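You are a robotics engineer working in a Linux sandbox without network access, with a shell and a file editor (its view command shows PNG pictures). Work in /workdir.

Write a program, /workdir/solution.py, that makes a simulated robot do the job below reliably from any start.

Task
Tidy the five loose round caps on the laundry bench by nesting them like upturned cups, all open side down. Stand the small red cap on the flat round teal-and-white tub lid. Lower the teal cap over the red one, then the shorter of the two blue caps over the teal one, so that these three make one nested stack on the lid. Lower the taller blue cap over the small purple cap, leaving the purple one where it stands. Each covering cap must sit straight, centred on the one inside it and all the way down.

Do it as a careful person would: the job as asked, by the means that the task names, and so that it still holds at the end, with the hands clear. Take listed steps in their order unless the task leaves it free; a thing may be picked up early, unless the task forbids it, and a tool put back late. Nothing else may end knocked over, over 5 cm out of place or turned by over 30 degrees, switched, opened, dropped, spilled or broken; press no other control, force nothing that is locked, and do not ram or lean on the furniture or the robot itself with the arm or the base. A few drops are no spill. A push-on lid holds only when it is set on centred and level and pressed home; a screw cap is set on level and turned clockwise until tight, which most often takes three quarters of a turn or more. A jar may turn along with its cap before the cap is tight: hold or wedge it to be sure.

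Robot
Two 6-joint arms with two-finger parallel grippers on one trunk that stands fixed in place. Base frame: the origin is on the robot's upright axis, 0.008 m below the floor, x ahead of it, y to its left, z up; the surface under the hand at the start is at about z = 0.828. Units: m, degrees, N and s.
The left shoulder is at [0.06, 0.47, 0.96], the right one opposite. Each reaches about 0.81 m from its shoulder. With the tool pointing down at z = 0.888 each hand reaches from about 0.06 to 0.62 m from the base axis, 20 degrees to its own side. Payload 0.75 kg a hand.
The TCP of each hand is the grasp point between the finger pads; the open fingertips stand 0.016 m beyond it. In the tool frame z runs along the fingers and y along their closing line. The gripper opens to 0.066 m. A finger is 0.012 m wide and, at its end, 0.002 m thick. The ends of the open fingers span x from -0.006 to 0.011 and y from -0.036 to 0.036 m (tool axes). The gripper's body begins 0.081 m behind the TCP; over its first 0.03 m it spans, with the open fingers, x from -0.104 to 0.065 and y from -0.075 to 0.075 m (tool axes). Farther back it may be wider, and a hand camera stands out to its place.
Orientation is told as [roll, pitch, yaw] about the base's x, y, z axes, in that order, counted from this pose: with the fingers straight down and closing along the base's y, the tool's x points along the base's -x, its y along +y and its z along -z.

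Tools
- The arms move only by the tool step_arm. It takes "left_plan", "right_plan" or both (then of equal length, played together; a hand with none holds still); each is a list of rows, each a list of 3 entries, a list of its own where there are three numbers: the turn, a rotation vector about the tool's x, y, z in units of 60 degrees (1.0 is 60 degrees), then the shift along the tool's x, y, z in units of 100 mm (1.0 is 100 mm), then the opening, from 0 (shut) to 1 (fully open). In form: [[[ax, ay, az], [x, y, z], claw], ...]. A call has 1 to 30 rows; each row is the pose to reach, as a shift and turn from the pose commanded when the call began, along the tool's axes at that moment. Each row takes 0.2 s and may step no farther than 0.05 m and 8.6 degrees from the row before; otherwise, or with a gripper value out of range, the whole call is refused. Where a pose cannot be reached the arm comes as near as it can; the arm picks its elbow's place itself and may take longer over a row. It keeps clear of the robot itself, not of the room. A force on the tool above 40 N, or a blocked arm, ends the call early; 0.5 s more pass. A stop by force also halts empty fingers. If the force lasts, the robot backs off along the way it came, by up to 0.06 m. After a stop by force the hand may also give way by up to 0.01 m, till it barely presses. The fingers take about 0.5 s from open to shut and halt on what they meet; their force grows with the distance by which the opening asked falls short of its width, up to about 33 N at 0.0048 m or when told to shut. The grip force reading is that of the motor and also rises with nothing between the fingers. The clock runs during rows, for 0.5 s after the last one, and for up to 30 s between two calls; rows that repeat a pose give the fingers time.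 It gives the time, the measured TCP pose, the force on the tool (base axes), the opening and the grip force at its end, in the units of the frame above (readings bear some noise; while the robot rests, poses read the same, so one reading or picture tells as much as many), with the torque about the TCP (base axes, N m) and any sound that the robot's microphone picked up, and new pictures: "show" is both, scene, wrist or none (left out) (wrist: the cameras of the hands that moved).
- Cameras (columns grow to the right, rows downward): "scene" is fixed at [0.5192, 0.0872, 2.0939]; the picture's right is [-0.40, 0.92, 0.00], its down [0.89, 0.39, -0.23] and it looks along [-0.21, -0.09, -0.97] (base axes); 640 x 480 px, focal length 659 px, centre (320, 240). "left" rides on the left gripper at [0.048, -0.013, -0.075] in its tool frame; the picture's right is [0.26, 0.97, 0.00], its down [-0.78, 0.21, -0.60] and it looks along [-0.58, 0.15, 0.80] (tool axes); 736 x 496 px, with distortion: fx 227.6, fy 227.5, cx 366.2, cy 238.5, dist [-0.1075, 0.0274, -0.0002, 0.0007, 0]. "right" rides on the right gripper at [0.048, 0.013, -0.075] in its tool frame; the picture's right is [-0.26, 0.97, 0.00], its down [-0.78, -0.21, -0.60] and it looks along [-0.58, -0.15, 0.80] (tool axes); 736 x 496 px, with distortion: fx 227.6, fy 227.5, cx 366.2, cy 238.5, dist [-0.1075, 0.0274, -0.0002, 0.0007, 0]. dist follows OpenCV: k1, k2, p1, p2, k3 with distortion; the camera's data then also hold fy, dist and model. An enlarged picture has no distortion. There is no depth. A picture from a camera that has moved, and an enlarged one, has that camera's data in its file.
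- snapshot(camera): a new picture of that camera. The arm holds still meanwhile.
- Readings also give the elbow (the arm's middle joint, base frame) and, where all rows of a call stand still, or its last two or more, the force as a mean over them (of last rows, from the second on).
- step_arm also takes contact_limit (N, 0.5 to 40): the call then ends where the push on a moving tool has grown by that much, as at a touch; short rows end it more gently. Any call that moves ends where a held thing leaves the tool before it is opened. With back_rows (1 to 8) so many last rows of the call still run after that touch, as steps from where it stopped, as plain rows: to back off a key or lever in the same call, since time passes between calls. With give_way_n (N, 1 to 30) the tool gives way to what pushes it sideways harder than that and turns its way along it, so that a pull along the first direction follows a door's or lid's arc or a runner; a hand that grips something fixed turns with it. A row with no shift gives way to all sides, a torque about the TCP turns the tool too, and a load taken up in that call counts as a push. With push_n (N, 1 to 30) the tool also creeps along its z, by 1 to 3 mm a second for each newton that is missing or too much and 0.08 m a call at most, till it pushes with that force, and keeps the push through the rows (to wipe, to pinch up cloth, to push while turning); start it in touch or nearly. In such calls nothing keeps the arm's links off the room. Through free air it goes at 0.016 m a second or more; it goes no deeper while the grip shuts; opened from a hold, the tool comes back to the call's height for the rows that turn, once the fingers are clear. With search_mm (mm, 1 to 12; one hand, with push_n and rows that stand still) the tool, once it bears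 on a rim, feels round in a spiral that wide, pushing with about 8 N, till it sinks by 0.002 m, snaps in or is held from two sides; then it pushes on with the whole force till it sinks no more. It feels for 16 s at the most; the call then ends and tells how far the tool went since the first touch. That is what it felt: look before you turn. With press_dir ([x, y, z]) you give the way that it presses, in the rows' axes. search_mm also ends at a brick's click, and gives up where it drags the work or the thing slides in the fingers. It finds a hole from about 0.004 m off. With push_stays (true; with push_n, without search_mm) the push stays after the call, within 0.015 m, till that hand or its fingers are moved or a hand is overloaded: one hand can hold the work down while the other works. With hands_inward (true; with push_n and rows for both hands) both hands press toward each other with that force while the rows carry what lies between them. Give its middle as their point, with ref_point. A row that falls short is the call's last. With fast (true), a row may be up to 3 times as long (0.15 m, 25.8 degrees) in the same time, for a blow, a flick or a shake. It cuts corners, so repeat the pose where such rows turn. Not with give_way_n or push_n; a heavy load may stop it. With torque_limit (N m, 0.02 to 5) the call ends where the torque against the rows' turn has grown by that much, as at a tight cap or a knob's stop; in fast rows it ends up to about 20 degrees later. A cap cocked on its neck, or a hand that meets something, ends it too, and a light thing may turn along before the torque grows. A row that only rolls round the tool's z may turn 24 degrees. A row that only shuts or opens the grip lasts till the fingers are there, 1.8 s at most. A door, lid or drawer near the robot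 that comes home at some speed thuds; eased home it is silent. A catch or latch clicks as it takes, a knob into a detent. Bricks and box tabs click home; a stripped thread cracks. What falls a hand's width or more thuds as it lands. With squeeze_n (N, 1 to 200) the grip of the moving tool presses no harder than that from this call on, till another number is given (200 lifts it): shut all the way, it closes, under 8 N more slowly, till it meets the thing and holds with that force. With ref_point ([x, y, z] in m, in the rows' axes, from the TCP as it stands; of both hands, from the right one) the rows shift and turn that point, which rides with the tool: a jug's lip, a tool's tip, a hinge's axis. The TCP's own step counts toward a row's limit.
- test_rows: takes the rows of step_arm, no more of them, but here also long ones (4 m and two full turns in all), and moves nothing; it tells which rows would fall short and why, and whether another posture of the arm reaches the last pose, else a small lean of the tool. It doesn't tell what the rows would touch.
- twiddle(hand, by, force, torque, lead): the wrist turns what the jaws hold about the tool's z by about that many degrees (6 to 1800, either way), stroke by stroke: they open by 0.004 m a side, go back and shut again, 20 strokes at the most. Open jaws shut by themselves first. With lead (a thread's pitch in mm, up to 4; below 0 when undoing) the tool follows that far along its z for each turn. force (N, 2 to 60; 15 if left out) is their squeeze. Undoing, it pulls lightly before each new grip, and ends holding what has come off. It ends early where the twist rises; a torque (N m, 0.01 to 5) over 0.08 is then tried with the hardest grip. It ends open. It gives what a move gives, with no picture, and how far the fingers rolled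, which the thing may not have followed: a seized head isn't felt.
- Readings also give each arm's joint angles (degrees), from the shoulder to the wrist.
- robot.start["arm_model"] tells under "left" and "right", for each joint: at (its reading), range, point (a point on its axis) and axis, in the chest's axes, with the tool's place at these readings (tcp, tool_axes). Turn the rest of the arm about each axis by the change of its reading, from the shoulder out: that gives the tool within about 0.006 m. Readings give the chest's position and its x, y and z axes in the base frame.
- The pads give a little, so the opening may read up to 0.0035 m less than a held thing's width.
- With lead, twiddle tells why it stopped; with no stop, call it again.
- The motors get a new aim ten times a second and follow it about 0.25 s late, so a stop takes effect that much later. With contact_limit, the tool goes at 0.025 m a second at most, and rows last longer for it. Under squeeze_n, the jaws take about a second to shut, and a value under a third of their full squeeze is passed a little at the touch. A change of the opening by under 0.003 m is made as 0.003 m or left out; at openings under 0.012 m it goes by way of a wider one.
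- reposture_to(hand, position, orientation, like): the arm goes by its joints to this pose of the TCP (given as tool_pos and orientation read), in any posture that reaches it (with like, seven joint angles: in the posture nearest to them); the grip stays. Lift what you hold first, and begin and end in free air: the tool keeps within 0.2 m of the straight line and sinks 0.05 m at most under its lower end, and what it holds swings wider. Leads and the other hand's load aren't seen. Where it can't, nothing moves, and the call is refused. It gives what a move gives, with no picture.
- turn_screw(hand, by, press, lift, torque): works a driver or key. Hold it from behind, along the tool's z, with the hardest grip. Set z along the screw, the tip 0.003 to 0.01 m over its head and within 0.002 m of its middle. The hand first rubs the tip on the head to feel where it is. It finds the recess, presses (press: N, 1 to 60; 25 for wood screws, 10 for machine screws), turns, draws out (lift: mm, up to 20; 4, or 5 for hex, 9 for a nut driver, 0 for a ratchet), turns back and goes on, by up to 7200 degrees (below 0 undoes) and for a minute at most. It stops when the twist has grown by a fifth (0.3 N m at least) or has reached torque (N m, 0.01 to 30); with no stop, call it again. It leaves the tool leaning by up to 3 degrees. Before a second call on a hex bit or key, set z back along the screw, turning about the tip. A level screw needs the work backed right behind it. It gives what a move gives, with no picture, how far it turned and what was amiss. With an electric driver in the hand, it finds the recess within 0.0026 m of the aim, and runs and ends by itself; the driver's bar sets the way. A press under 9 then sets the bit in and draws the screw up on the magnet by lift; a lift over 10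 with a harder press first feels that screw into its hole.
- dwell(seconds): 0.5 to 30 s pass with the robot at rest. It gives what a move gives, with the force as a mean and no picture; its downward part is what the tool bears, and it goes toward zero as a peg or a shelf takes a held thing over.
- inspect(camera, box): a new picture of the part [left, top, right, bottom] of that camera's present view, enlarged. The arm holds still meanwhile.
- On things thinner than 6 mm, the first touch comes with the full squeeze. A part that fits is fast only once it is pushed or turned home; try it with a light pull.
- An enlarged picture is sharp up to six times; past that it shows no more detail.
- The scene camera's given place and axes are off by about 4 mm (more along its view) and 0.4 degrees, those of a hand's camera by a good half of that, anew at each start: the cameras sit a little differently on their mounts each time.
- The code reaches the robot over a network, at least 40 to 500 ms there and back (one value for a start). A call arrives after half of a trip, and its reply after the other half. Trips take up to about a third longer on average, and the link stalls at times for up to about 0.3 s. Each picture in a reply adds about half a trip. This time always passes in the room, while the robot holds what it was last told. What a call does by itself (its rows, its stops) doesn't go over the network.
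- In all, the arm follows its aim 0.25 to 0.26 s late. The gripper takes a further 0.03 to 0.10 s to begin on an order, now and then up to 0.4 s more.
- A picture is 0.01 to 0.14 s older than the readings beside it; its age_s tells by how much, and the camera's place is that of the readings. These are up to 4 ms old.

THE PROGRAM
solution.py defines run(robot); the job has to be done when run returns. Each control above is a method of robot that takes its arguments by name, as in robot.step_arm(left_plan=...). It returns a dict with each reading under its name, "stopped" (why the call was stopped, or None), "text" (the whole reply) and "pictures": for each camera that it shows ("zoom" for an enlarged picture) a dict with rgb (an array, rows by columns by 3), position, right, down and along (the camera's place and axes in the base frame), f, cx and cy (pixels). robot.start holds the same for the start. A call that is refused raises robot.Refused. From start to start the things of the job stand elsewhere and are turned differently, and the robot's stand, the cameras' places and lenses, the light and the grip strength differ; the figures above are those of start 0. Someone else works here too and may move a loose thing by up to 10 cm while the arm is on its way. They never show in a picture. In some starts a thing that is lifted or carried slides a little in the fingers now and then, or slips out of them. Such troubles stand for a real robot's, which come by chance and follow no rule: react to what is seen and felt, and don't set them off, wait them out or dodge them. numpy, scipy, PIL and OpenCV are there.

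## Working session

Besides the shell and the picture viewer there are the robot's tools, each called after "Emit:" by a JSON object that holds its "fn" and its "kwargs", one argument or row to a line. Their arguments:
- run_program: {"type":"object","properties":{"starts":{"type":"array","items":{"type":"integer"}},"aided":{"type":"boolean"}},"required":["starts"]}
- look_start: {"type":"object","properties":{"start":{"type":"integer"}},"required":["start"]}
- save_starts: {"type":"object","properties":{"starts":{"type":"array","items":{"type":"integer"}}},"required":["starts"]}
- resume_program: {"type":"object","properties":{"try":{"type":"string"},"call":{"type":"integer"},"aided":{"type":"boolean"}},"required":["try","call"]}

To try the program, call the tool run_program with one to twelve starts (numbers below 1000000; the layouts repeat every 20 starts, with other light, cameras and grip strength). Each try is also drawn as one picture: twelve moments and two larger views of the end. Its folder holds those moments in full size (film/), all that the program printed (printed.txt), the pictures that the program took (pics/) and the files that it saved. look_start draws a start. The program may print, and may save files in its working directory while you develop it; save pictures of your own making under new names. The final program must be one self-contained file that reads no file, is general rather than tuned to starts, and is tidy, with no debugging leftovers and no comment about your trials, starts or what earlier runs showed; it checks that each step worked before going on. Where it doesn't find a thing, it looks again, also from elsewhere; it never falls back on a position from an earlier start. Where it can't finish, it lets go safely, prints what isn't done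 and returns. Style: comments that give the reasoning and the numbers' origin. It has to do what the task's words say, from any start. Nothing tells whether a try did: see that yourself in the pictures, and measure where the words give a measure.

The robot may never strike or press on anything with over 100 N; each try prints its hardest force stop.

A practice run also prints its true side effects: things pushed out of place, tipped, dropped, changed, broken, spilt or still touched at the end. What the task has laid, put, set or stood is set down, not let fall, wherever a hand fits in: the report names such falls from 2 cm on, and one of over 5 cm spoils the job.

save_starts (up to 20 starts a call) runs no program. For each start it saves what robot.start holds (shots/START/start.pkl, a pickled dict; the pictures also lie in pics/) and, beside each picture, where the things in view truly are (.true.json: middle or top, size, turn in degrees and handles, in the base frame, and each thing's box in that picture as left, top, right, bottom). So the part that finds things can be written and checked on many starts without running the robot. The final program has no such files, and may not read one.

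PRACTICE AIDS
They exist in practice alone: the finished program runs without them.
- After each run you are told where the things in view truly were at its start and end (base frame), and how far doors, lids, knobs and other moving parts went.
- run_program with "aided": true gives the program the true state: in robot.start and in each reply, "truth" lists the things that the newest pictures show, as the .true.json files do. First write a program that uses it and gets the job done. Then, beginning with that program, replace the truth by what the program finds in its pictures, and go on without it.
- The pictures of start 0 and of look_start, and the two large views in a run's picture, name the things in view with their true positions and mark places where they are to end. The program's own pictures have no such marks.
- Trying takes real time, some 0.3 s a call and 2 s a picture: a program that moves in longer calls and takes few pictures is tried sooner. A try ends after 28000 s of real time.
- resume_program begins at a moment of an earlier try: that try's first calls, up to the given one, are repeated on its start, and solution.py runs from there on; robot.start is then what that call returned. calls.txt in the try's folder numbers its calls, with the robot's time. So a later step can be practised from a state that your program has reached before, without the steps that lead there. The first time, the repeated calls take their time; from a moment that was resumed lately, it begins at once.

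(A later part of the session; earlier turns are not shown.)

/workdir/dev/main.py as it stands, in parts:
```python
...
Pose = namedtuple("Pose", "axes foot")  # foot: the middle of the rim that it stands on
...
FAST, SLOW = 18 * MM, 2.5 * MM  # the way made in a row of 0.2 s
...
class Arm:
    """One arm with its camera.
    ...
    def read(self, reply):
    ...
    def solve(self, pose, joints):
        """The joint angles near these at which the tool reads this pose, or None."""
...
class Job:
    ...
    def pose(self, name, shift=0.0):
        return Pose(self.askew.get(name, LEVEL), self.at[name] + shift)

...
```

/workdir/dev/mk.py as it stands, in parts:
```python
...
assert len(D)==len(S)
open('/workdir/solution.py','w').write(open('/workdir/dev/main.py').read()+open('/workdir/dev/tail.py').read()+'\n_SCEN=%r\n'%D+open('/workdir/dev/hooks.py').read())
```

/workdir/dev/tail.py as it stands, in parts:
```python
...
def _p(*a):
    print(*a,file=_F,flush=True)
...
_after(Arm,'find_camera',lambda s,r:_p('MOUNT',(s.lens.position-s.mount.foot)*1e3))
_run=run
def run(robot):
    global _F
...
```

View /workdir/pics/a.png

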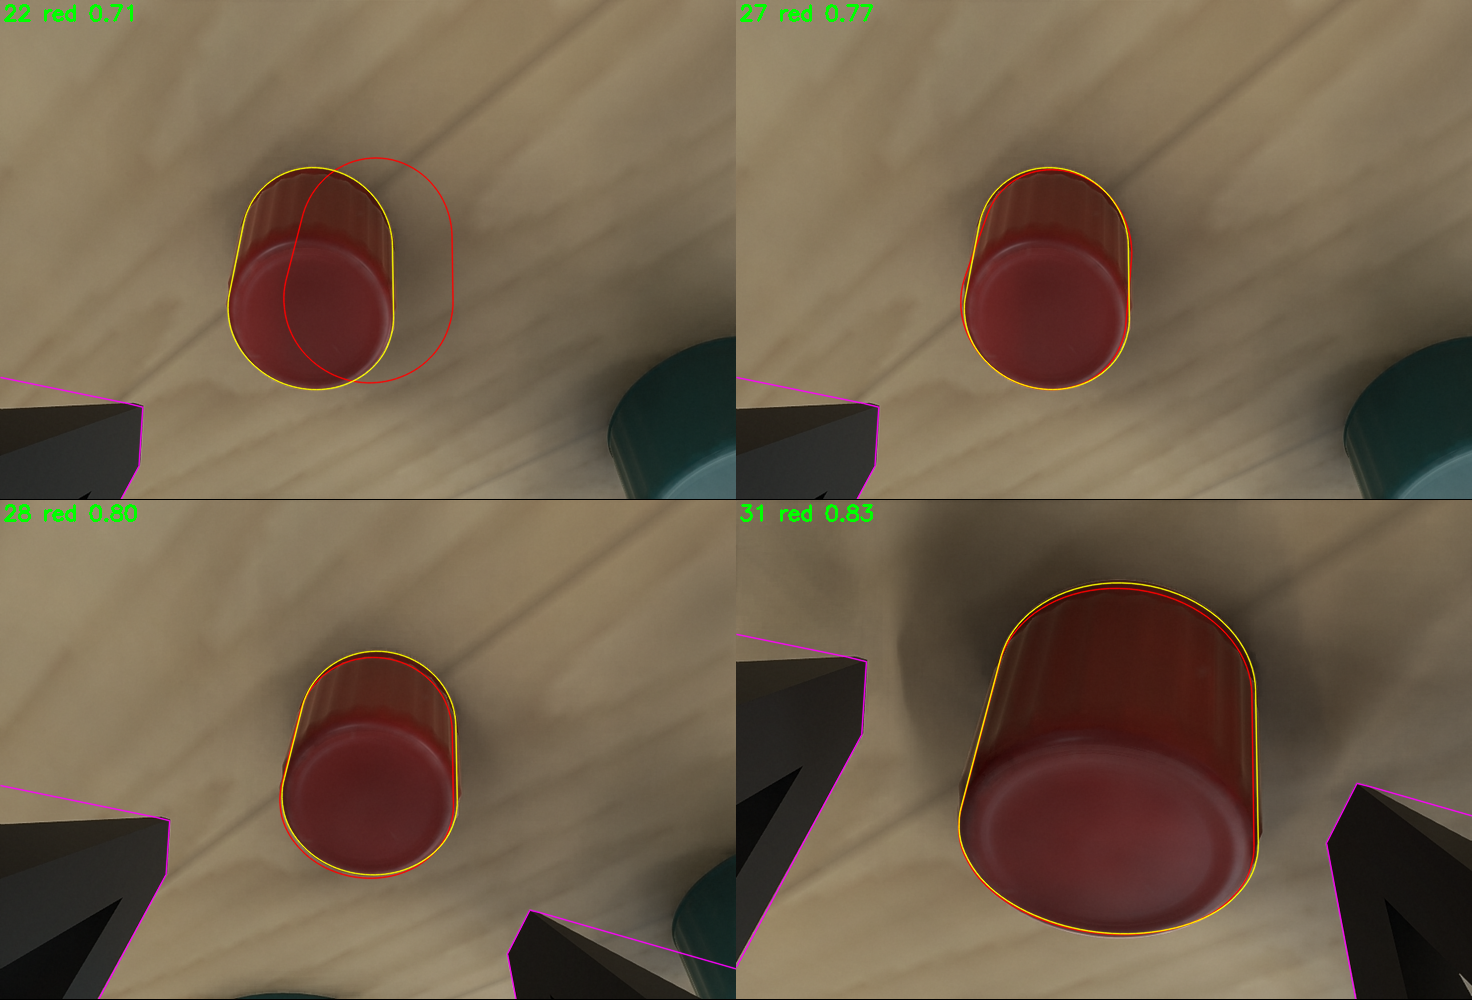

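```bash
cd /workdir && python dev/rp.py 015_start7 32 34 35 36 37 38 && grep -n "red" runs/0*_start7*/dbg.txt | grep -E "watch|held" | head -40; sed -n 30,62p runs/015_start7/calls.txt | cut -c1-200
```

```text
runs/009_start7/dbg.txt:18:  watch c14 t12 red shift [  2.1 -11.    0. ] bend [-3.9 -2.7  1.4] pinch [-1.  10.3 85. ] [334. 182. 837.] 0
runs/009_start7/dbg.txt:21:  watch c16 t16 red shift [ 1.5 -9.6  0.9] bend [-4.  -2.8  1.4] pinch [ 0.3 -1.  57.3] [334. 182. 837.] 0
runs/009_start7/dbg.txt:23:  watch c19 t19 red shift [ 1.  -8.9  1. ] bend [-4.  -2.8  1.4] pinch [ 1.1 -1.2 48. ] [334. 182. 837.] 0
runs/009_start7/dbg.txt:25:  watch c22 t24 red shift [ 0.2 -7.7  1.7] bend [-3.9 -2.8  1.4] pinch [ 1.5 -1.3 29.1] [334. 182. 837.] 0
runs/009_start7/dbg.txt:27:  watch c24 t26 red shift [-0.6 -6.8  2.1] bend [-4.  -2.8  1.4] pinch [ 1.3 -1.5 18.2] [334. 182. 837.] 0
runs/009_start7/dbg.txt:71:  watch c70 t98 red shift [-1.7 -4.2  3.6] bend [-3.4  1.8  1. ] err [ 1.6  1.4 36.9] hold [ 9.8  0.  26. ] [-21.8   0.1] op 48.3 [442.  79. 887.] 1 [440.  78. 846.] 0
runs/009_start7/dbg.txt:76:  watch c75 t104 red shift [-1.5 -4.2  3.9] bend [-3.4  1.8  1. ] err [ 0.1  0.4 31.7] hold [10.   0.1 25.6] [-23.4   0.5] op 48.3 [441.  78. 882.] 1 [440.  78. 846.] 0
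runs/009_start7/dbg.txt:81:  watch c80 t111 red shift [-1.1 -3.7  4.1] bend [-3.4  1.9  1. ] err [-0.7 -0.  20.6] hold [10.   0.1 25.7] [-22.5  -0. ] op 48.3 [439.  78. 871.] 1 [440.  78. 846.] 0
runs/009_start7/dbg.txt:86:  watch c83 t115 red shift [-0.8 -4.   3.9] bend [-3.4  1.8  1. ] err [-0.   0.5  9.2] hold [10.   0.2 25.5] [-23.9   0.4] op 48.3 [440.  78. 859.] 0 [440.  78. 846.] 0
runs/009_start7/dbg.txt:91:  watch c85 t116 red shift [-0.5 -3.3  3.9] bend [-3.4  1.7  1. ] err [ 0.4 -0.4  3.8] hold [ 9.9  0.3 25.6] [-23.5   0.2] op 48.3 [440.  77. 854.] 2 [440.  78. 846.] 0
runs/009_start7/dbg.txt:96:  watch c87 t119 red shift [-0.5 -3.5  3.6] bend [-3.4  1.6  1. ] err [ 2.7 -2.7  0.9] hold [ 9.7  0.5 25.7] [-22.8  -0.6] op 48.3 [442.  75. 851.] 2 [440.  78. 846.] 0
runs/009_start7/dbg.txt:101:  watch c90 t122 red shift [-0.6 -3.7  4.3] bend [-3.4  1.6  1. ] err [-0.4 -0.4  2.6] hold [ 9.7  0.2 25.8] [-23.1   0.3] op 48.3 [440.  77. 853.] 0 [440.  78. 846.] 0
runs/009_start7/dbg.txt:106:  watch c92 t124 red shift [-0.3 -4.1  3.8] bend [-3.4  1.6  1. ] err [0.5 0.  0.3] hold [ 9.7  0.2 25.8] [-22.8   0.1] op 48.3 [441.  77. 850.] 1 [440.  78. 846.] 0
runs/013_start7/dbg.txt:16:  watch c17 t23 red shift [  2.3 -10.9  -0. ] bend [-4.  -2.9  1.4] pinch [-0.7 10.4 84.5] [334. 182. 837.] 0
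runs/013_start7/dbg.txt:18:  watch c20 t26 red shift [  2.  -10.2   0.1] bend [-4.  -3.4  1.5] pinch [ 0.  -0.9 57.5] [334. 182. 837.] 0
runs/013_start7/dbg.txt:20:  watch c23 t30 red shift [ 1.  -9.   0.9] bend [-4.  -3.4  1.5] pinch [ 0.9 -0.4 46.6] [334. 182. 837.] 0
runs/013_start7/dbg.txt:22:  watch c25 t32 red shift [ 0.1 -8.2  1.4] bend [-4.  -3.3  1.5] pinch [ 1.2 -0.9 30.9] [334. 182. 837.] 0
runs/013_start7/dbg.txt:24:  watch c28 t36 red shift [-0.6 -6.8  2.2] bend [-4.  -3.3  1.5] pinch [ 0.8 -1.4 17.1] [334. 182. 837.] 0
runs/013_start7/dbg.txt:26:     fit 15 held red z13 d [1.4 0.1 0.6] tilt [-5.2  3.2] q 0.87 
runs/013_start7/dbg.txt:27:     fit 16 held red z14 d [-0.3 -0.   0.3] tilt [0.4 0.3] q 0.85 
runs/013_start7/dbg.txt:28:     fit 17 held red z15 d [ 0.2 -0.4 -0.4] tilt [-0.3  1.1] q 0.79 
runs/013_start7/dbg.txt:31:     fit 19 held red z16 d [ 0.1  0.2 -0. ] tilt [ 0.5 -1.1] q 0.76 
runs/013_start7/dbg.txt:34:     fit 21 held red z17 d [ 0.  -0.1 -0. ] tilt [-0.1  0.4] q 0.76 
runs/013_start7/dbg.txt:37:     fit 23 held red z18 d [ 0.1 -0.  -0.1] tilt [0.1 0. ] q 0.77 
runs/013_start7/dbg.txt:145:  watch c129 t182 red shift [-3.6 -5.   2.2] bend [-3.8  1.4  1.1] err [ 8.7 -2.7 39.2] hold [10.2 -0.5 27.3] [-19.2   3.7] op 49.0 [447.  74. 888.] 175 [440.  77. 846.] 0
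runs/013_start7/dbg.txt:153:  watch c131 t184 red shift [-2.8 -4.6  2.9] bend [-3.7  1.5  1. ] err [-0.6 -0.7 31.4] hold [ 9.8 -0.4 27.7] [-20.    4.6] op 49.0 [438.  77. 880.] 178 [440.  77. 846.] 0
runs/013_start7/dbg.txt:166:  watch c133 t186 red shift [-2.8 -4.5  2.9] bend [-3.7  1.7  1. ] err [-0.4  0.2 31.9] hold [ 9.7 -0.4 27.7] [-20.    4.6] op 49.0 [438.  78. 881.] 177 [440.  77. 846.] 0
runs/013_start7/dbg.txt:179:  watch c139 t196 red shift [-2.3 -4.6  2.4] bend [-3.6  1.7  1. ] err [-0.3 -0.  28.7] hold [ 9.8 -1.2 26.1] [-20.1   5.7] op 49.6 [439.  77. 878.] 180 [440.  77. 846.] 0
runs/013_start7/dbg.txt:192:  watch c142 t200 red shift [-2.5 -4.6  2.7] bend [-3.6  1.7  1. ] err [ 0.4  0.3 33.6] hold [ 9.8 -1.2 25.9] [-20.8   6. ] op 49.6 [440.  77. 883.] 179 [440.  77. 846.] 0
runs/013_start7/dbg.txt:205:  watch c148 t209 red shift [-1.6 -6.3  2.3] bend [-3.6  1.7  1. ] err [-0.5  0.7 29. ] hold [ 9.9 -1.4 23.3] [-21.9   7.5] op 49.9 [441.  76. 878.] 180 [441.  75. 846.] 0
runs/013_start7/dbg.txt:218:  watch c151 t213 red shift [-1.9 -6.   2.3] bend [-3.7  1.7  1. ] err [ 0.6 -0.4 32.8] hold [ 9.7 -1.4 23.7] [-21.    7.2] op 49.9 [441.  75. 882.] 178 [441.  75. 846.] 0
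runs/013_start7/dbg.txt:231:  watch c157 t223 red shift [-1.6 -6.1  1.9] bend [-3.7  1.6  1. ] err [ 2.4 -1.  28.9] hold [ 9.6 -1.5 22.8] [-22.2   8.6] op 49.9 [443.  74. 878.] 180 [441.  75. 846.] 0
runs/013_start7/dbg.txt:244:  watch c159 t225 red shift [-2.2 -5.6  2.2] bend [-3.7  1.7  1. ] err [ 0.7 -0.4 32.1] hold [ 9.7 -1.6 22.7] [-22.5   8.6] op 49.9 [441.  74. 881.] 178 [441.  75. 846.] 0
runs/013_start7/dbg.txt:257:  watch c165 t235 red shift [-1.4 -6.2  1.5] bend [-3.7  1.7  1. ] err [ 0.9 -0.9 30.2] hold [ 8.9 -0.4 21.2] [-20.8   4.6] op 49.3 [440.  73. 879.] 177 [441.  74. 846.] 0
runs/013_start7/dbg.txt:270:  watch c167 t238 red shift [-1.7 -6.4  2.6] bend [-3.6  1.7  1. ] err [-0.4  0.1 29.4] hold [ 9.3 -0.9 21.5] [-23.7   6.5] op 49.3 [440.  75. 879.] 178 [441.  74. 846.] 0
runs/013_start7/dbg.txt:283:  watch c173 t249 red shift [ 1.5 -9.2  2.3] bend [-3.6  1.8  1. ] err [-1.3  0.2 29.5] hold [ 9.6 -0.5 20.7] [-26.    6.8] op 49.3 [441.  71. 879.] 178 [443.  70. 847.] 2
runs/013_start7/dbg.txt:296:  watch c179 t257 red shift [ 2.1 -8.7  2.9] bend [-3.6  1.8  1. ] err [-0.4 -0.4 31.4] hold [ 9.6 -0.4 20.9] [-25.5   6.2] op 49.0 [442.  70. 881.] 177 [444.  70. 846.] 0
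runs/013_start7/dbg.txt:309:  watch c185 t267 red shift [  4.2 -10.2   2.5] bend [-3.6  1.8  1. ] err [-1.3 -0.6 29.3] hold [10.1 -0.8 20.7] [-26.3   5. ] op 49.0 [443.  69. 879.] 178 [445.  69. 846.] 0
runs/013_start7/dbg.txt:322:  watch c187 t269 red shift [  4.3 -10.4   3.4] bend [-3.5  1.9  1. ] err [ 0.2  0.2 31.5] hold [10.  -0.8 21. ] [-25.9   4.6] op 49.0 [445.  70. 881.] 179 [445.  69. 846.] 0
runs/013_start7/dbg.txt:335:  watch c193 t279 red shift [  6.3 -12.2   3. ] bend [-3.5  1.9  1. ] err [-0.2  0.6 28.8] hold [ 9.9 -0.7 20.8] [-26.4   4.4] op 49.0 [446.  68. 878.] 179 [447.  67. 846.] 0
30 41.3 s step_arm
31 42.9 s step_arm
32 43.0 s inspect
33 45.0 s step_arm
34 45.1 s inspect
35 48.6 s step_arm
36 50.2 s step_arm
37 51.7 s step_arm
38 53.3 s step_arm
39 54.9 s step_arm
40 56.5 s step_arm
41 56.6 s inspect
42 59.2 s step_arm
43 59.3 s snapshot
44 60.9 s step_arm
45 62.5 s step_arm
46 64.1 s step_arm
47 65.7 s step_arm
48 67.1 s step_arm
49 67.2 s inspect
50 68.8 s step_arm
51 68.9 s inspect
52 72.2 s step_arm
53 72.2 s inspect
54 74.2 s step_arm
55 75.6 s step_arm
56 77.0 s step_arm
57 78.3 s step_arm
58 79.9 s step_arm
59 80.0 s inspect
60 80.2 s snapshot
61 81.7 s step_arm
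62 81.7 s inspect
```

View /workdir/pics/a.png

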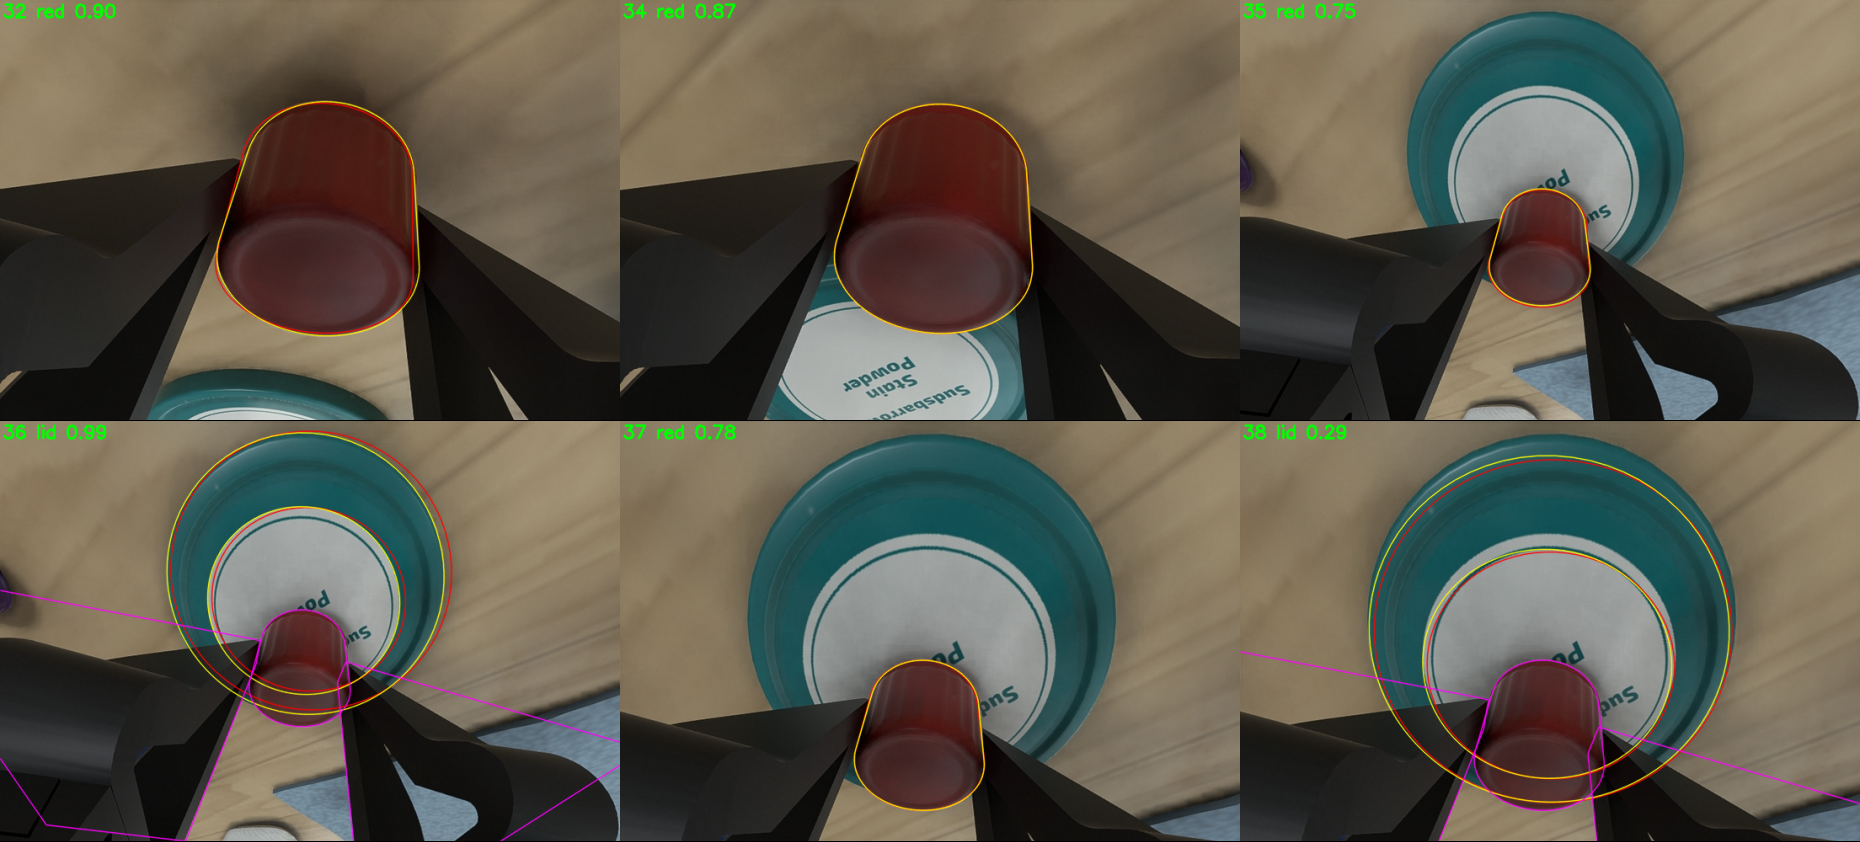

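```bash
cd /workdir && python - <<'E'
s=open('dev/tail.py').read()
s=s.replace("_run=run\n","""_om=Arm.move
def _mv(s,pose,pace=SLOW):
    a=s.reading.foot.copy();j0=s.joints.copy();_om(s,pose,pace)
    j=s.solve(Pose(pose.axes@s.bend.T,pose.foot),s.joints)
    _p('        mv c%d'%_N['call'],'way',(pose.foot-a)*1e3,'err',(s.reading.foot-pose.foot)*1e3,*(() if j is None else ('dj',(j-j0).round(2).tolist(),'ej',(s.joints-j).round(2).tolist(),'lead',(s.command-s.joints).round(2).tolist())))
Arm.move=_mv
_run=run
""",1)
open('dev/tail.py','w').write(s)
E
cat dev/main.py dev/tail.py > solution.py; python - <<'E'
import re,glob,numpy as np
# bend measured on the picked cap vs. on the base afterwards, and the first held fit's tilt
for f in sorted(glob.glob('/workdir/runs/012_start*/dbg.txt')+glob.glob('/workdir/runs/015_start*/dbg.txt')):
    L=open(f).read().split('\n');out=[];last=None
    for i,l in enumerate(L):
        if 'watch' in l and 'pinch' in l and 'TROUBLE' not in l: last=l
        if 'GRIP' in l and '(0.0,)' in l:
            nm=re.search(r't\d+ (.*) shift',last).group(1);b=np.array(re.search(r'bend \[(.*?)\]',last).group(1).split(),float);b2=None
            for m in L[i+1:]:
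                if 'GRIP' in m:break
                if 'watch' in m and 'err' in m:b2=np.array(re.search(r'bend \[(.*?)\]',m).group(1).split(),float)
            if b2 is not None: out.append('%s %s'%(nm[:2],(b2-b)[:2].round(1)))
    print(f.split('/')[-2],*out)
E
```

```text
012_start20 re [ 0.2 -1.3] te [0.1 0.8] sh [-0.2  0.7] ta [ 0.  -0.1]
012_start21 re [-0.3 -0.6] te [0.4 1.5] sh [0.  0.4] ta [0.1 0. ]
012_start22 re [1.1 3.7] te [0.  0.5] sh [-0.1  0. ] ta [0.1 0.1]
012_start23 re [0.2 0.9] te [-0.4  0.5] sh [-0.4  0.2] ta [0.1 0.1] ta [-0.1 -0.2]
012_start24 re [0.6 3.5] te [0.2 1.4] sh [-0.4  0.6] ta [0.1 0. ]
012_start25 re [ 0.3 -0.8]
012_start26 re [0.4 2.4] te [-0.1  1.4] sh [-0.9  0.2] ta [0.1 0. ]
012_start27 re [0.5 2.3] te [-0.5  0.5] sh [-1.7 -0.2] ta [-0.1 -0.3]
012_start28 re [0.5 1.9] te [0.  0.7] sh [ 0.4 -0.3] ta [0. 0.]
012_start29 re [0.3 0.9] te [-0.2  0.8] sh [0.8 1.7] ta [0.2 0. ]
012_start30 re [ 0.  -0.5] te [-0.2  1. ] sh [0.1 0.6] ta [ 0.2 -0.2] ta [ 0.1 -0.2]
012_start31 re [0.6 2.2] te [-0.4  0.7] sh [0.1 0.4] ta [0. 0.]
015_start12 re [0.8 1.2]
015_start13 te [-0.1 -0.2]
015_start14 sh [-0.5 -0.9]
015_start15 ta [ 0.  -0.1]
015_start4 re [0.  0.1]
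015_start7 re [0.3 3.7] re [0.4 2.5] te [0.2 0.2]
```

Emit:
{"fn": "run_program", "kwargs": {
  "starts": [7,25],
  "aided": true
}}

```text
start 7: the program ran to its end; ended at 402 s after 288 calls; force stops 0; side effects: none; picture: runs/016_start7/film.png
truly, at the start (base frame, m): lid middle [0.334, 0.182, 0.837], turned -87.0 degrees; lid middle [0.44, 0.077, 0.828], turned -87.0 degrees; lid middle [0.431, 0.247, 0.841], turned -87.0 degrees; lid middle [0.478, -0.091, 0.843], turned -87.0 degrees; lid middle [0.372, -0.156, 0.849], turned -87.0 degrees; lid middle [0.346, -0.037, 0.835], turned -87.0 degrees; plastic hanger middle [0.641, 0.503, 0.826], turned -87.0 degrees
truly, at the end (base frame, m): lid middle [0.436, 0.079, 0.846], turned -84.0 degrees; lid middle [0.437, 0.079, 0.828], turned -87.0 degrees; lid middle [0.436, 0.079, 0.85], turned -102.0 degrees; lid middle [0.436, 0.078, 0.852], turned -97.0 degrees; lid middle [0.346, -0.036, 0.849], turned -75.0 degrees; lid middle [0.346, -0.037, 0.835], turned -87.0 degrees; sponge middle [0.595, -0.5, 0.839]; plastic hanger middle [0.641, 0.503, 0.826], turned -87.0 degrees; fan swing button middle [0.634, -0.389, 0.838], slid to -0.0 (shut 0.0, open 0.002); rack light button middle [0.603, -0.31, 0.838], slid to -0.0 (shut 0.0, open 0.002); fan remote middle [0.649, -0.397, 0.83], turned -92.0 degrees; rack down button middle [0.628, -0.306, 0.838], slid to -0.0 (shut 0.0, open 0.002); drying rack remote middle [0.645, -0.313, 0.83], turned -83.0 degrees
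truly, parts that move: rack light button slides from 0 (shut) to 2 (open) mm: -0 at the start, -0 to -0 on the way, -0 at the end; rack down button slides from 0 (shut) to 2 (open) mm: -0 at the start, -0 to -0 on the way, -0 at the end; fan swing button slides from 0 (shut) to 2 (open) mm: -0 at the start, -0 to -0 on the way, -0 at the end; fan speed button slides from 0 (shut) to 2 (open) mm: -0 at the start, -0 to -0 on the way, -0 at the end; fan remote power button slides from 0 (shut) to 2 (open) mm: -0 at the start, -0 to -0 on the way, -0 at the end; rack stop button slides from 0 (shut) to 2 (open) mm: -0 at the start, -0 to -0 on the way, -0 at the end; rack up button slides from 0 (shut) to 2 (open) mm: -0 at the start, -0 to -0 on the way, -0 at the end
Looking again: the lid one is not where it was
['off [1.0, 0.1, 0.6, 0.9]'] plans 5 zooms 98 cpu 32 F (31, 202, 55.7)

start 25: the program ran to its end; ended at 400 s after 245 calls; force stops 0; side effects: none; picture: runs/016_start25/film.png
truly, at the start (base frame, m): lid middle [0.324, 0.177, 0.843], turned -85.0 degrees; lid middle [0.432, 0.076, 0.833], turned -85.0 degrees; lid middle [0.418, 0.245, 0.847], turned -85.0 degrees; lid middle [0.476, -0.091, 0.849], turned -85.0 degrees; lid middle [0.372, -0.16, 0.855], turned -85.0 degrees; lid middle [0.342, -0.042, 0.841], turned -85.0 degrees; rack light button middle [0.608, -0.306, 0.844], slid to -0.0 (shut 0.0, open 0.002); plastic hanger middle [0.62, 0.508, 0.832], turned -85.0 degrees; drying rack remote middle [0.65, -0.308, 0.836], turned -81.0 degrees; hand towel middle [0.744, 0.14, 0.831], its own corners [[0.522, 0.273, 0.832], [0.555, -0.027, 0.832], [0.956, 0.012, 0.833], [0.923, 0.312, 0.832]], 100% lying open
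truly, at the end (base frame, m): lid middle [0.433, 0.075, 0.852], turned -84.0 degrees; lid middle [0.433, 0.075, 0.833], turned -85.0 degrees; lid middle [0.434, 0.075, 0.856], turned -100.0 degrees; lid middle [0.432, 0.075, 0.858], turned -71.0 degrees; lid middle [0.342, -0.042, 0.855], turned -73.0 degrees; lid middle [0.342, -0.042, 0.841], turned -85.0 degrees; plastic hanger middle [0.62, 0.508, 0.832], turned -85.0 degrees; sponge middle [0.605, -0.497, 0.845]; fan swing button middle [0.641, -0.384, 0.844], slid to -0.0 (shut 0.0, open 0.002); fan remote middle [0.657, -0.392, 0.836], turned -90.0 degrees; drying rack remote middle [0.65, -0.308, 0.836], turned -81.0 degrees
truly, parts that move: rack light button slides from 0 (shut) to 2 (open) mm: -0 at the start, -0 to -0 on the way, -0 at the end; fan swing button slides from 0 (shut) to 2 (open) mm: -0 at the start, -0 to -0 on the way, -0 at the end; fan speed button slides from 0 (shut) to 2 (open) mm: -0 at the start, -0 to -0 on the way, -0 at the end; fan remote power button slides from 0 (shut) to 2 (open) mm: -0 at the start, -0 to -0 on the way, -0 at the end; rack up button slides from 0 (shut) to 2 (open) mm: -0 at the start, -0 to -0 on the way, -0 at the end
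['off [0.7, 0.4, 1.3, 1.0]'] plans 4 zooms 83 cpu 33 F (36, 146, 47.2)
```

```bash
cd /workdir && grep -v "     fit" runs/016_start7/dbg.txt | sed -n 3,75p | cut -c1-230
```

```text
        mv c4 way [  43.6 -423.5   17.1] err [-0.2 -0.5  1.9] dj [-61.86, -43.04, 51.58, -0.02, -9.41, -61.96] ej [-1.16, -0.48, 0.09, 1.42, -0.26, -1.58] lead [1.06, 0.38, -0.79, -1.27, 0.26, 1.38]
MOUNT [ 0.4  0.5 -2.9]
SURVEY c13 li[441.9, 82.1, 822.6] pu[347.3, -32.8, 822.6] re[336.3, 187.3, 822.6] sh[480.6, -86.4, 822.6] ta[373.5, -152.0, 822.6] te[433.4, 252.4, 822.6]   off [149.0, 116.9, 342.1, 122.1]
PLAN red ('left', 20) [441.9  82.1 832.2] [0. 0. 1.]
        mv c14 way [   6.1 -283.  -118.7] err [-1.1  0.8 -0. ] dj [45.88, 16.56, 8.55, -0.21, -44.61, 0.18] ej [0.05, -0.08, 0.03, -0.03, 0.35, 0.07] lead [0.04, -0.08, -0.73, -0.07, -0.6, -0.23]
        mv c15 way [  1.1  -0.8 -30. ] err [-0. -1.  1.] dj [-0.05, 2.9, 3.01, 0.03, -6.21, -0.07] ej [0.13, -0.02, -0.17, -0.07, 0.1, -0.38] lead [-0.18, -0.11, 0.17, -0.01, -0.44, 0.16]
  watch c17 t23 red shift [  1.7 -10.3   0.3] bend [-3.8 -2.4  1.4] pinch [-0.9  9.7 83.9] [334. 182. 837.] 0
        mv c18 way [  1.4  -9.6 -25.3] err [-0.7 -0.5 -0.4] dj [-1.41, 5.15, -1.65, 7.33, -0.65, -6.06] ej [0.26, -0.05, 0.21, -0.44, -0.37, 0.47] lead [-0.32, -0.07, -0.91, 0.59, 0.01, -0.62]
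  watch c20 t26 red shift [ 1.3 -9.6  0.4] bend [-3.8 -2.8  1.4] pinch [-0.3 -0.9 57.8] [334. 182. 837.] 0
        mv c21 way [ 0.3  0.8 -9.2] err [ 0.  -0.2 -0.7] dj [-0.23, 1.19, 0.37, 0.54, -1.05, -0.54] ej [0.01, 0.12, -0.02, 0.05, -0.06, -0.36] lead [-0.12, -0.23, 0.07, 0.16, -0.2, 0.13]
  watch c22 t29 red shift [ 0.9 -9.   1. ] bend [-3.8 -2.8  1.4] pinch [ 0.4 -0.7 47.1] [334. 182. 837.] 0
        mv c23 way [ -0.4   0.7 -16.5] err [-0.  -0.5  0.3] dj [-0.01, 1.86, 1.31, 0.6, -3.22, -0.41] ej [0.11, -0.02, -0.04, -0.21, -0.03, 0.04] lead [-0.21, -0.13, 0.1, 0.41, -0.21, -0.19]
  watch c24 t31 red shift [-0.3 -7.5  1.6] bend [-3.8 -2.8  1.4] pinch [ 1.2 -1.8 30.1] [334. 182. 837.] 0
        mv c25 way [ -1.1   1.8 -11.5] err [ 0.3 -0.4  0.8] dj [-0.09, 1.19, 1.13, 0.6, -2.28, -0.4] ej [-0.07, -0.15, 0.13, 0.39, -0.3, -0.41] lead [-0.05, 0.01, -0.06, -0.15, 0.06, 0.25]
  watch c26 t33 red shift [-0.6 -6.5  2.5] bend [-3.8 -2.8  1.4] pinch [ 0.8 -1.3 18.6] [334. 182. 837.] 0
  GRIP c27 (0.0,) 0.0352 [ 44.   11.9 120.6   9.3  30.9  -9. ]
        mv c28 way [ 0.  0. 11.] err [-0.9  0.8 -4.7] dj [0.0, -1.44, -0.61, -0.52, 2.03, 0.61] ej [0.07, 0.64, 0.06, -0.21, -0.13, 0.24] lead [0.0, -1.99, -0.82, 0.12, 0.2, -0.04]
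        mv c29 way [ 0.9 -0.8  4.7] err [-1.   0.4 -3.1] dj [-0.07, -0.64, -0.06, 0.21, 0.13, -0.24] ej [0.04, 0.52, -0.17, -0.03, 0.37, -0.1] lead [-0.14, -2.06, -0.61, 0.15, -0.25, 0.07]
        mv c30 way [ 1.  -0.4  3.1] err [-1.1  0.3 -2.8] dj [-0.04, -0.52, 0.17, 0.03, -0.37, 0.1] ej [0.04, 0.4, -0.02, 0.12, 0.12, -0.06] lead [-0.13, -1.94, 0.05, 0.03, -0.27, 0.13]
        mv c32 way [ 48.4 -47.8   2.5] err [-0.1  0.2 -1.1] dj [-0.03, 12.35, -21.33, -1.9, 14.14, 3.02] ej [0.0, 0.1, 0.07, -0.0, -0.11, -0.01] lead [-0.1, -0.21, -0.85, -0.03, 0.23, 0.15]
        mv c34 way [ 0.   0.  10.7] err [-0.2  2.  -5.2] dj [0.0, -1.04, -0.66, -0.19, 1.68, 0.28] ej [-0.04, 0.51, 0.2, -0.35, -0.16, 0.57] lead [-0.05, -2.31, -1.0, 0.31, 0.31, -0.42]
        mv c35 way [ 0.2 -2.   5.2] err [-1.1  0.2 -3.2] dj [0.04, -0.51, -0.2, 0.35, 0.16, -0.57] ej [0.08, 0.45, -0.13, -0.03, 0.28, 0.02] lead [-0.0, -2.4, -0.73, 0.19, -0.08, -0.18]
        mv c36 way [ 1.1 -0.2  3.2] err [-0.7  0.  -3.2] dj [-0.08, -0.45, 0.13, 0.03, -0.28, -0.02] ej [0.06, 0.42, -0.05, 0.0, 0.04, -0.04] lead [-0.15, -2.37, 0.09, 0.19, -0.22, -0.14]
        mv c37 way [0.7 0.  3.2] err [-1.  -0.2 -3.2] dj [-0.06, -0.42, 0.05, -0.0, -0.04, 0.04] ej [0.06, 0.41, -0.03, 0.13, 0.03, -0.13] lead [-0.16, -2.36, 0.07, 0.05, -0.25, -0.02]
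        mv c38 way [1.  0.2 3.2] err [-0.7  0.6 -3.6] dj [-0.06, -0.41, 0.03, -0.13, -0.03, 0.13] ej [0.04, 0.47, -0.07, -0.11, 0.17, 0.42] lead [-0.13, -2.42, 0.14, 0.16, -0.42, -0.43]
        mv c40 way [0.  0.  3.7] err [-0.2  0.  -2.1] dj [0.0, -0.35, -0.24, -0.06, 0.58, 0.09] ej [0.06, 0.3, -0.09, -0.16, 0.04, 0.23] lead [-0.11, -2.25, -0.73, 0.29, 0.07, -0.5]
        mv c42 way [ 63.9 -64.8   2.5] err [-0.8  0.7 -3. ] dj [0.49, 15.2, -26.87, -1.55, 10.06, 2.09] ej [-0.03, 0.35, -0.12, 0.1, 0.33, 0.17] lead [0.11, -0.52, -0.68, -0.14, -0.23, -0.03]
  watch c43 t57 lid shift [-3.1 -6.7  2.6] bend [-3.7  0.6  1.2] err [ 5.3 -2.7  7. ] hold [ 6.8  0.1 22. ] [-12.   -0.3] op 35.2 [446.  74. 853.] 6 [440.  77. 828.] 0
        mv c44 way [-5.9  3.  -2.5] err [ 1.1  0.6 -3.1] dj [0.3, -1.98, 4.3, -0.09, -3.78, -0.37] ej [-0.11, 0.6, -0.53, -0.08, 0.4, -0.13] lead [0.19, -2.9, 0.57, -0.06, -0.59, -0.03]
        mv c45 way [-1.1 -0.6  3.1] err [-0.1  0.8 -3. ] dj [0.11, -0.6, 0.53, 0.08, -0.4, 0.13] ej [-0.03, 0.28, 0.06, -0.06, -0.08, -0.1] lead [0.15, -2.75, 0.11, 0.01, -0.22, 0.07]
        mv c46 way [ 0.1 -0.8  3. ] err [ 0.3 -0.1 -2.1] dj [0.03, -0.28, -0.06, 0.06, 0.08, 0.1] ej [0.06, 0.32, -0.18, -0.24, 0.01, 0.19] lead [0.06, -2.87, -0.58, 0.24, -0.23, -0.13]
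        mv c47 way [-0.3  0.1  2.1] err [-0.5 -0.1 -3. ] dj [-0.06, -0.32, 0.18, 0.24, -0.01, -0.19] ej [-0.03, 0.29, 0.08, 0.25, -0.2, -0.09] lead [-0.07, -2.84, 0.07, -0.01, -0.03, -0.04]
        mv c48 way [0.5 0.1 3. ] err [-0.2 -0.4 -1.4] dj [0.03, -0.29, -0.08, -0.25, 0.2, 0.09] ej [0.01, 0.12, 0.08, 0.13, -0.24, 0.02] lead [0.11, -2.67, -0.84, -0.19, 0.24, -0.06]
  TROUBLE c49 in watch_base the lid one is not where it was
  TROUBLE c49 in lower the lid one is not where it was
        mv c51 way [0.  0.  6.7] err [-0.3  0.2 -2.5] dj [0.0, -0.51, -0.46, -0.06, 0.97, 0.11] ej [0.04, 0.16, 0.19, -0.07, -0.29, 0.05] lead [0.14, -2.75, -0.95, -0.24, 0.29, 0.12]
        mv c53 way [-105.1  145.1    2.6] err [-0.3 -0.  -1.4] dj [-5.04, -29.23, 47.31, 3.19, -17.9, -4.8] ej [0.1, 0.23, -0.03, -0.21, -0.03, 0.0] lead [-0.2, -2.02, 0.16, 0.36, -0.25, -0.17]
        mv c55 way [-0.3 -0.2 -3. ] err [-0.3  0.3 -0.6] dj [0.17, -0.26, 1.39, 0.14, -2.6, 0.09] ej [-0.08, -0.02, 0.2, 0.31, -0.24, 0.01] lead [0.2, -1.81, -0.06, -0.05, -0.03, 0.04]
        mv c56 way [ 0.3 -0.3 -2.4] err [ 0.2  0.3 -0.1] dj [0.08, 0.41, -0.01, -0.19, -0.34, -0.16] ej [0.05, -0.03, 0.06, -0.29, -0.12, 0.26] lead [0.07, -0.16, -0.12, 0.24, -0.08, -0.22]
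        mv c57 way [-0.2 -0.3 -2.9] err [ 0.4 -0.1  0.8] dj [-0.05, 0.43, 0.12, 0.42, -0.46, -0.41] ej [-0.05, -0.15, 0.07, 0.11, -0.16, -0.17] lead [-0.08, -0.02, 0.01, 0.1, -0.0, 0.0]
        mv c58 way [-0.4  0.1 -3.8] err [ 0.4 -0.   0.7] dj [0.05, 0.56, 0.11, 0.02, -0.42, 0.01] ej [-0.06, -0.07, -0.07, 0.05, 0.09, -0.11] lead [0.17, -0.06, 0.12, 0.04, -0.21, 0.12]
        mv c59 way [-0.4  0.  -3.7] err [ 0.2 -0.2  0.6] dj [0.06, 0.49, 0.24, 0.08, -0.67, -0.05] ej [0.01, -0.07, -0.05, -0.01, 0.05, 0.1] lead [0.11, -0.04, 0.11, 0.05, -0.19, 0.02]
        mv c60 way [-0.2  0.2 -3.6] err [ 0.1 -0.1  0.6] dj [-0.01, 0.49, 0.21, 0.15, -0.63, -0.27] ej [0.0, -0.09, -0.02, -0.0, 0.04, 0.09] lead [0.11, 0.0, 0.09, 0.05, -0.2, -0.26]
        mv c61 way [-0.1  0.1 -3.6] err [ 0.9 -1.   3. ] dj [-0.0, 0.51, 0.18, 0.15, -0.62, -0.26] ej [0.03, -0.44, -0.01, 0.04, -0.11, 0.07] lead [0.07, 0.38, 0.09, 0.01, -0.06, -0.23]
  GRIP c62 (1.0,) 0.0659 [ 39.8   9.6 124.4   9.2  32.5  -9.1]
        mv c63 way [ 0.  0. 30.] err [ 0.2 -0.1  0. ] dj [0.0, -3.99, -1.87, -1.23, 5.8, 1.51] ej [-0.02, 0.04, -0.05, 0.04, 0.03, -0.15] lead [0.0, -1.87, -0.76, -0.11, 0.06, 0.25]
        mv c64 way [ 0.   0.  70.8] err [-0.5  1.3 -0.9] dj [0.0, -7.22, -6.64, -1.72, 13.76, 2.42] ej [-0.1, -0.1, 0.28, 0.01, -0.08, -0.01] lead [0.11, -1.74, -1.08, -0.08, 0.16, 0.16]
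        mv c65 way [ -4.6 249.9 115.6] err [ 0.6 -0.8  0.3] dj [-39.62, -15.09, -8.42, -6.28, 37.12, 5.32] ej [0.1, -0.08, 0.02, 0.1, -0.23, -0.11] lead [-0.22, 0.04, -0.91, -0.18, 0.34, -0.06]
SURVEY c73 li[438.7, 83.8, 822.6] pu[347.3, -32.8, 822.6] re[335.9, 226.0, 822.6] sh[480.6, -86.4, 822.6] ta[373.5, -152.0, 822.6] te[433.4, 252.4, 822.6]   off [175.5, 101.0, 342.1, 122.1]
PLAN red ('left', 16) [438.7  83.8 832.2] [0. 0. 1.]
        mv c74 way [   2.6 -250.1 -114.8] err [-0.1  0.6  0.4] dj [40.11, 13.6, 10.53, 5.78, -40.18, -4.78] ej [-0.06, -0.12, 0.05, -0.02, 0.06, -0.01] lead [0.17, 0.06, -0.94, 0.23, -0.19, -0.16]
        mv c75 way [  0.1  -0.6 -30.5] err [-0.5  0.1 -0.6] dj [0.06, 2.92, 3.14, 0.65, -6.01, -0.89] ej [0.08, 0.02, 0.08, -0.11, -0.04, 0.28] lead [0.06, -0.05, -0.0, 0.33, -0.11, -0.44]
  watch c77 t106 red shift [  4.  -11.7  -0.6] bend [-4.2 -3.5  1.5] pinch [-7.4  5.2 85.8] [334. 221. 837.] 0
        mv c78 way [  7.7  -5.5 -27.2] err [ 0.8 -0.3 -0.1] dj [-0.36, 6.37, -2.79, 0.6, 0.46, -0.6] ej [-0.17, 0.18, -0.23, 0.33, 0.16, -0.35] lead [0.02, -0.21, -0.66, -0.08, 0.0, 0.12]
  watch c80 t110 red shift [-1.3 -9.1 -0.1] bend [-3.4 -0.4  1.2] pinch [ 5.7 -2.3 57.8] [334. 221. 837.] 0
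        mv c81 way [-6.   2.5 -9.2] err [0.2 0.3 0.1] dj [0.97, -1.38, 4.63, -0.99, -6.63, 0.77] ej [-0.0, 0.05, -0.15, -0.21, 0.3, 0.22] lead [0.13, -1.87, 0.21, 0.1, -0.44, -0.07]
  watch c82 t113 red shift [-1.  -7.9  0.6] bend [-3.4 -0.4  1.2] pinch [-0.2 -0.6 47.8] [334. 221. 837.] 0
        mv c83 way [  0.2   0.7 -17.2] err [0.3 0.1 0.5] dj [-0.12, 2.1, 1.41, 0.69, -3.7, -0.72] ej [-0.22, -0.07, 0.03, 0.6, -0.02, -0.95] lead [0.12, -0.01, 0.07, -0.35, -0.21, 0.72]
  watch c84 t115 red shift [-1.2 -7.1  1.3] bend [-3.4 -0.4  1.2] pinch [ 0.5 -0.8 29.8] [334. 221. 837.] 0
        mv c85 way [ -0.5   0.7 -11.2] err [ 0.5  0.2 -0.1] dj [0.13, 1.42, 0.84, -0.1, -2.27, 0.4] ej [0.02, 0.06, -0.1, -0.35, 0.09, 0.1] lead [0.12, -0.12, 0.19, -0.01, -0.31, 0.0]
  watch c86 t117 red shift [-1.4 -6.3  1.8] bend [-3.4 -0.4  1.2] pinch [ 0.8 -0.2 18.1] [334. 221. 837.] 0
  GRIP c87 (0.0,) 0.0349 [ 40.5   8.6 125.5   7.5  30.9  -7.6]
        mv c88 way [ 0.  0. 11.] err [ 0.1  0.1 -1.2] dj [0.0, -1.54, -0.64, -0.44, 2.16, 0.52] ej [-0.06, 0.21, -0.02, 0.13, -0.07, -0.37] lead [-0.03, -2.03, -0.81, -0.18, 0.18, 0.47]
        mv c90 way [ 55.6 -74.8   1. ] err [ 0.2  0.7 -1.5] dj [2.37, 15.27, -24.7, -0.99, 12.7, 2.63] ej [-0.07, 0.15, 0.06, -0.01, -0.08, -0.05] lead [0.21, -0.25, -0.88, -0.04, 0.22, 0.24]
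        mv c92 way [ 0.   0.  11.1] err [-0.6 -0.8 -0.8] dj [0.0, -1.1, -0.67, -0.18, 1.75, 0.26] ej [0.09, 0.19, -0.17, 0.09, 0.18, 0.04] lead [0.12, -2.5, -0.67, -0.13, -0.02, 0.17]
        mv c94 way [ 53.4 -72.3   0.6] err [-0.4  0.9 -2.3] dj [1.97, 15.04, -26.08, -1.48, 10.06, 2.12] ej [-0.04, 0.13, 0.2, 0.02, -0.09, 0.29] lead [0.19, -0.3, -0.98, -0.06, 0.19, -0.08]
  watch c95 t131 lid shift [-3.3 -6.9  2.4] bend [-3.6  0.4  1.2] err [ 5.5 -3.   7.4] hold [ 5.8 -0.  21.7] [-10.9   0.3] op 34.9 [442.  76. 854.] 3 [437.  79. 828.] 0
        mv c96 way [-5.4  2.7 -2.9] err [-0.2 -0.3 -0. ] dj [0.37, -0.44, 1.27, -0.54, -0.09, 0.11] ej [0.02, -0.02, 0.05, 0.07, -0.07, 0.0] lead [0.15, -2.73, 0.07, -0.12, -0.18, 0.04]
  watch c97 t133 lid shift [-2.9 -6.6  2.5] bend [-3.6  0.5  1.2] err [-0.4  0.2  4.1] hold [ 6.   0.2 21.6] [-12.   -0.2] op 34.9 [437.  79. 850.] 4 [437.  79. 828.] 0
        mv c98 way [ 0.2  0.3 -4.4] err [-0.2 -0.4  1.5] dj [-0.22, -0.35, 1.73, 0.74, -2.49, -0.63] ej [0.1, -0.03, -0.28, -0.2, 0.41, 0.01] lead [-0.15, -2.72, 0.38, 0.36, -0.66, -0.17]
  watch c99 t135 lid shift [-2.5 -6.3  3.1] bend [-3.7  1.2  1.2] err [-0.7 -0.   0.3] hold [ 6.1  0.3 21.7] [-12.7  -0. ] op 34.9 [437.  78. 847.] 3 [437.  79. 827.] 0
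  GRIP c100 (1.0,) 0.0659 [44.9 36.2 76.4  4.8 55.1 -3.2]
        mv c101 way [ 0.  0. 30.] err [ 1.1  1.1 -0.2] dj [0.0, -2.17, -2.23, -0.23, 4.39, 0.43] ej [-0.14, -0.05, 0.14, -0.07, -0.18, -0.11] lead [-0.03, -2.69, -0.99, 0.0, 0.32, 0.26]
```

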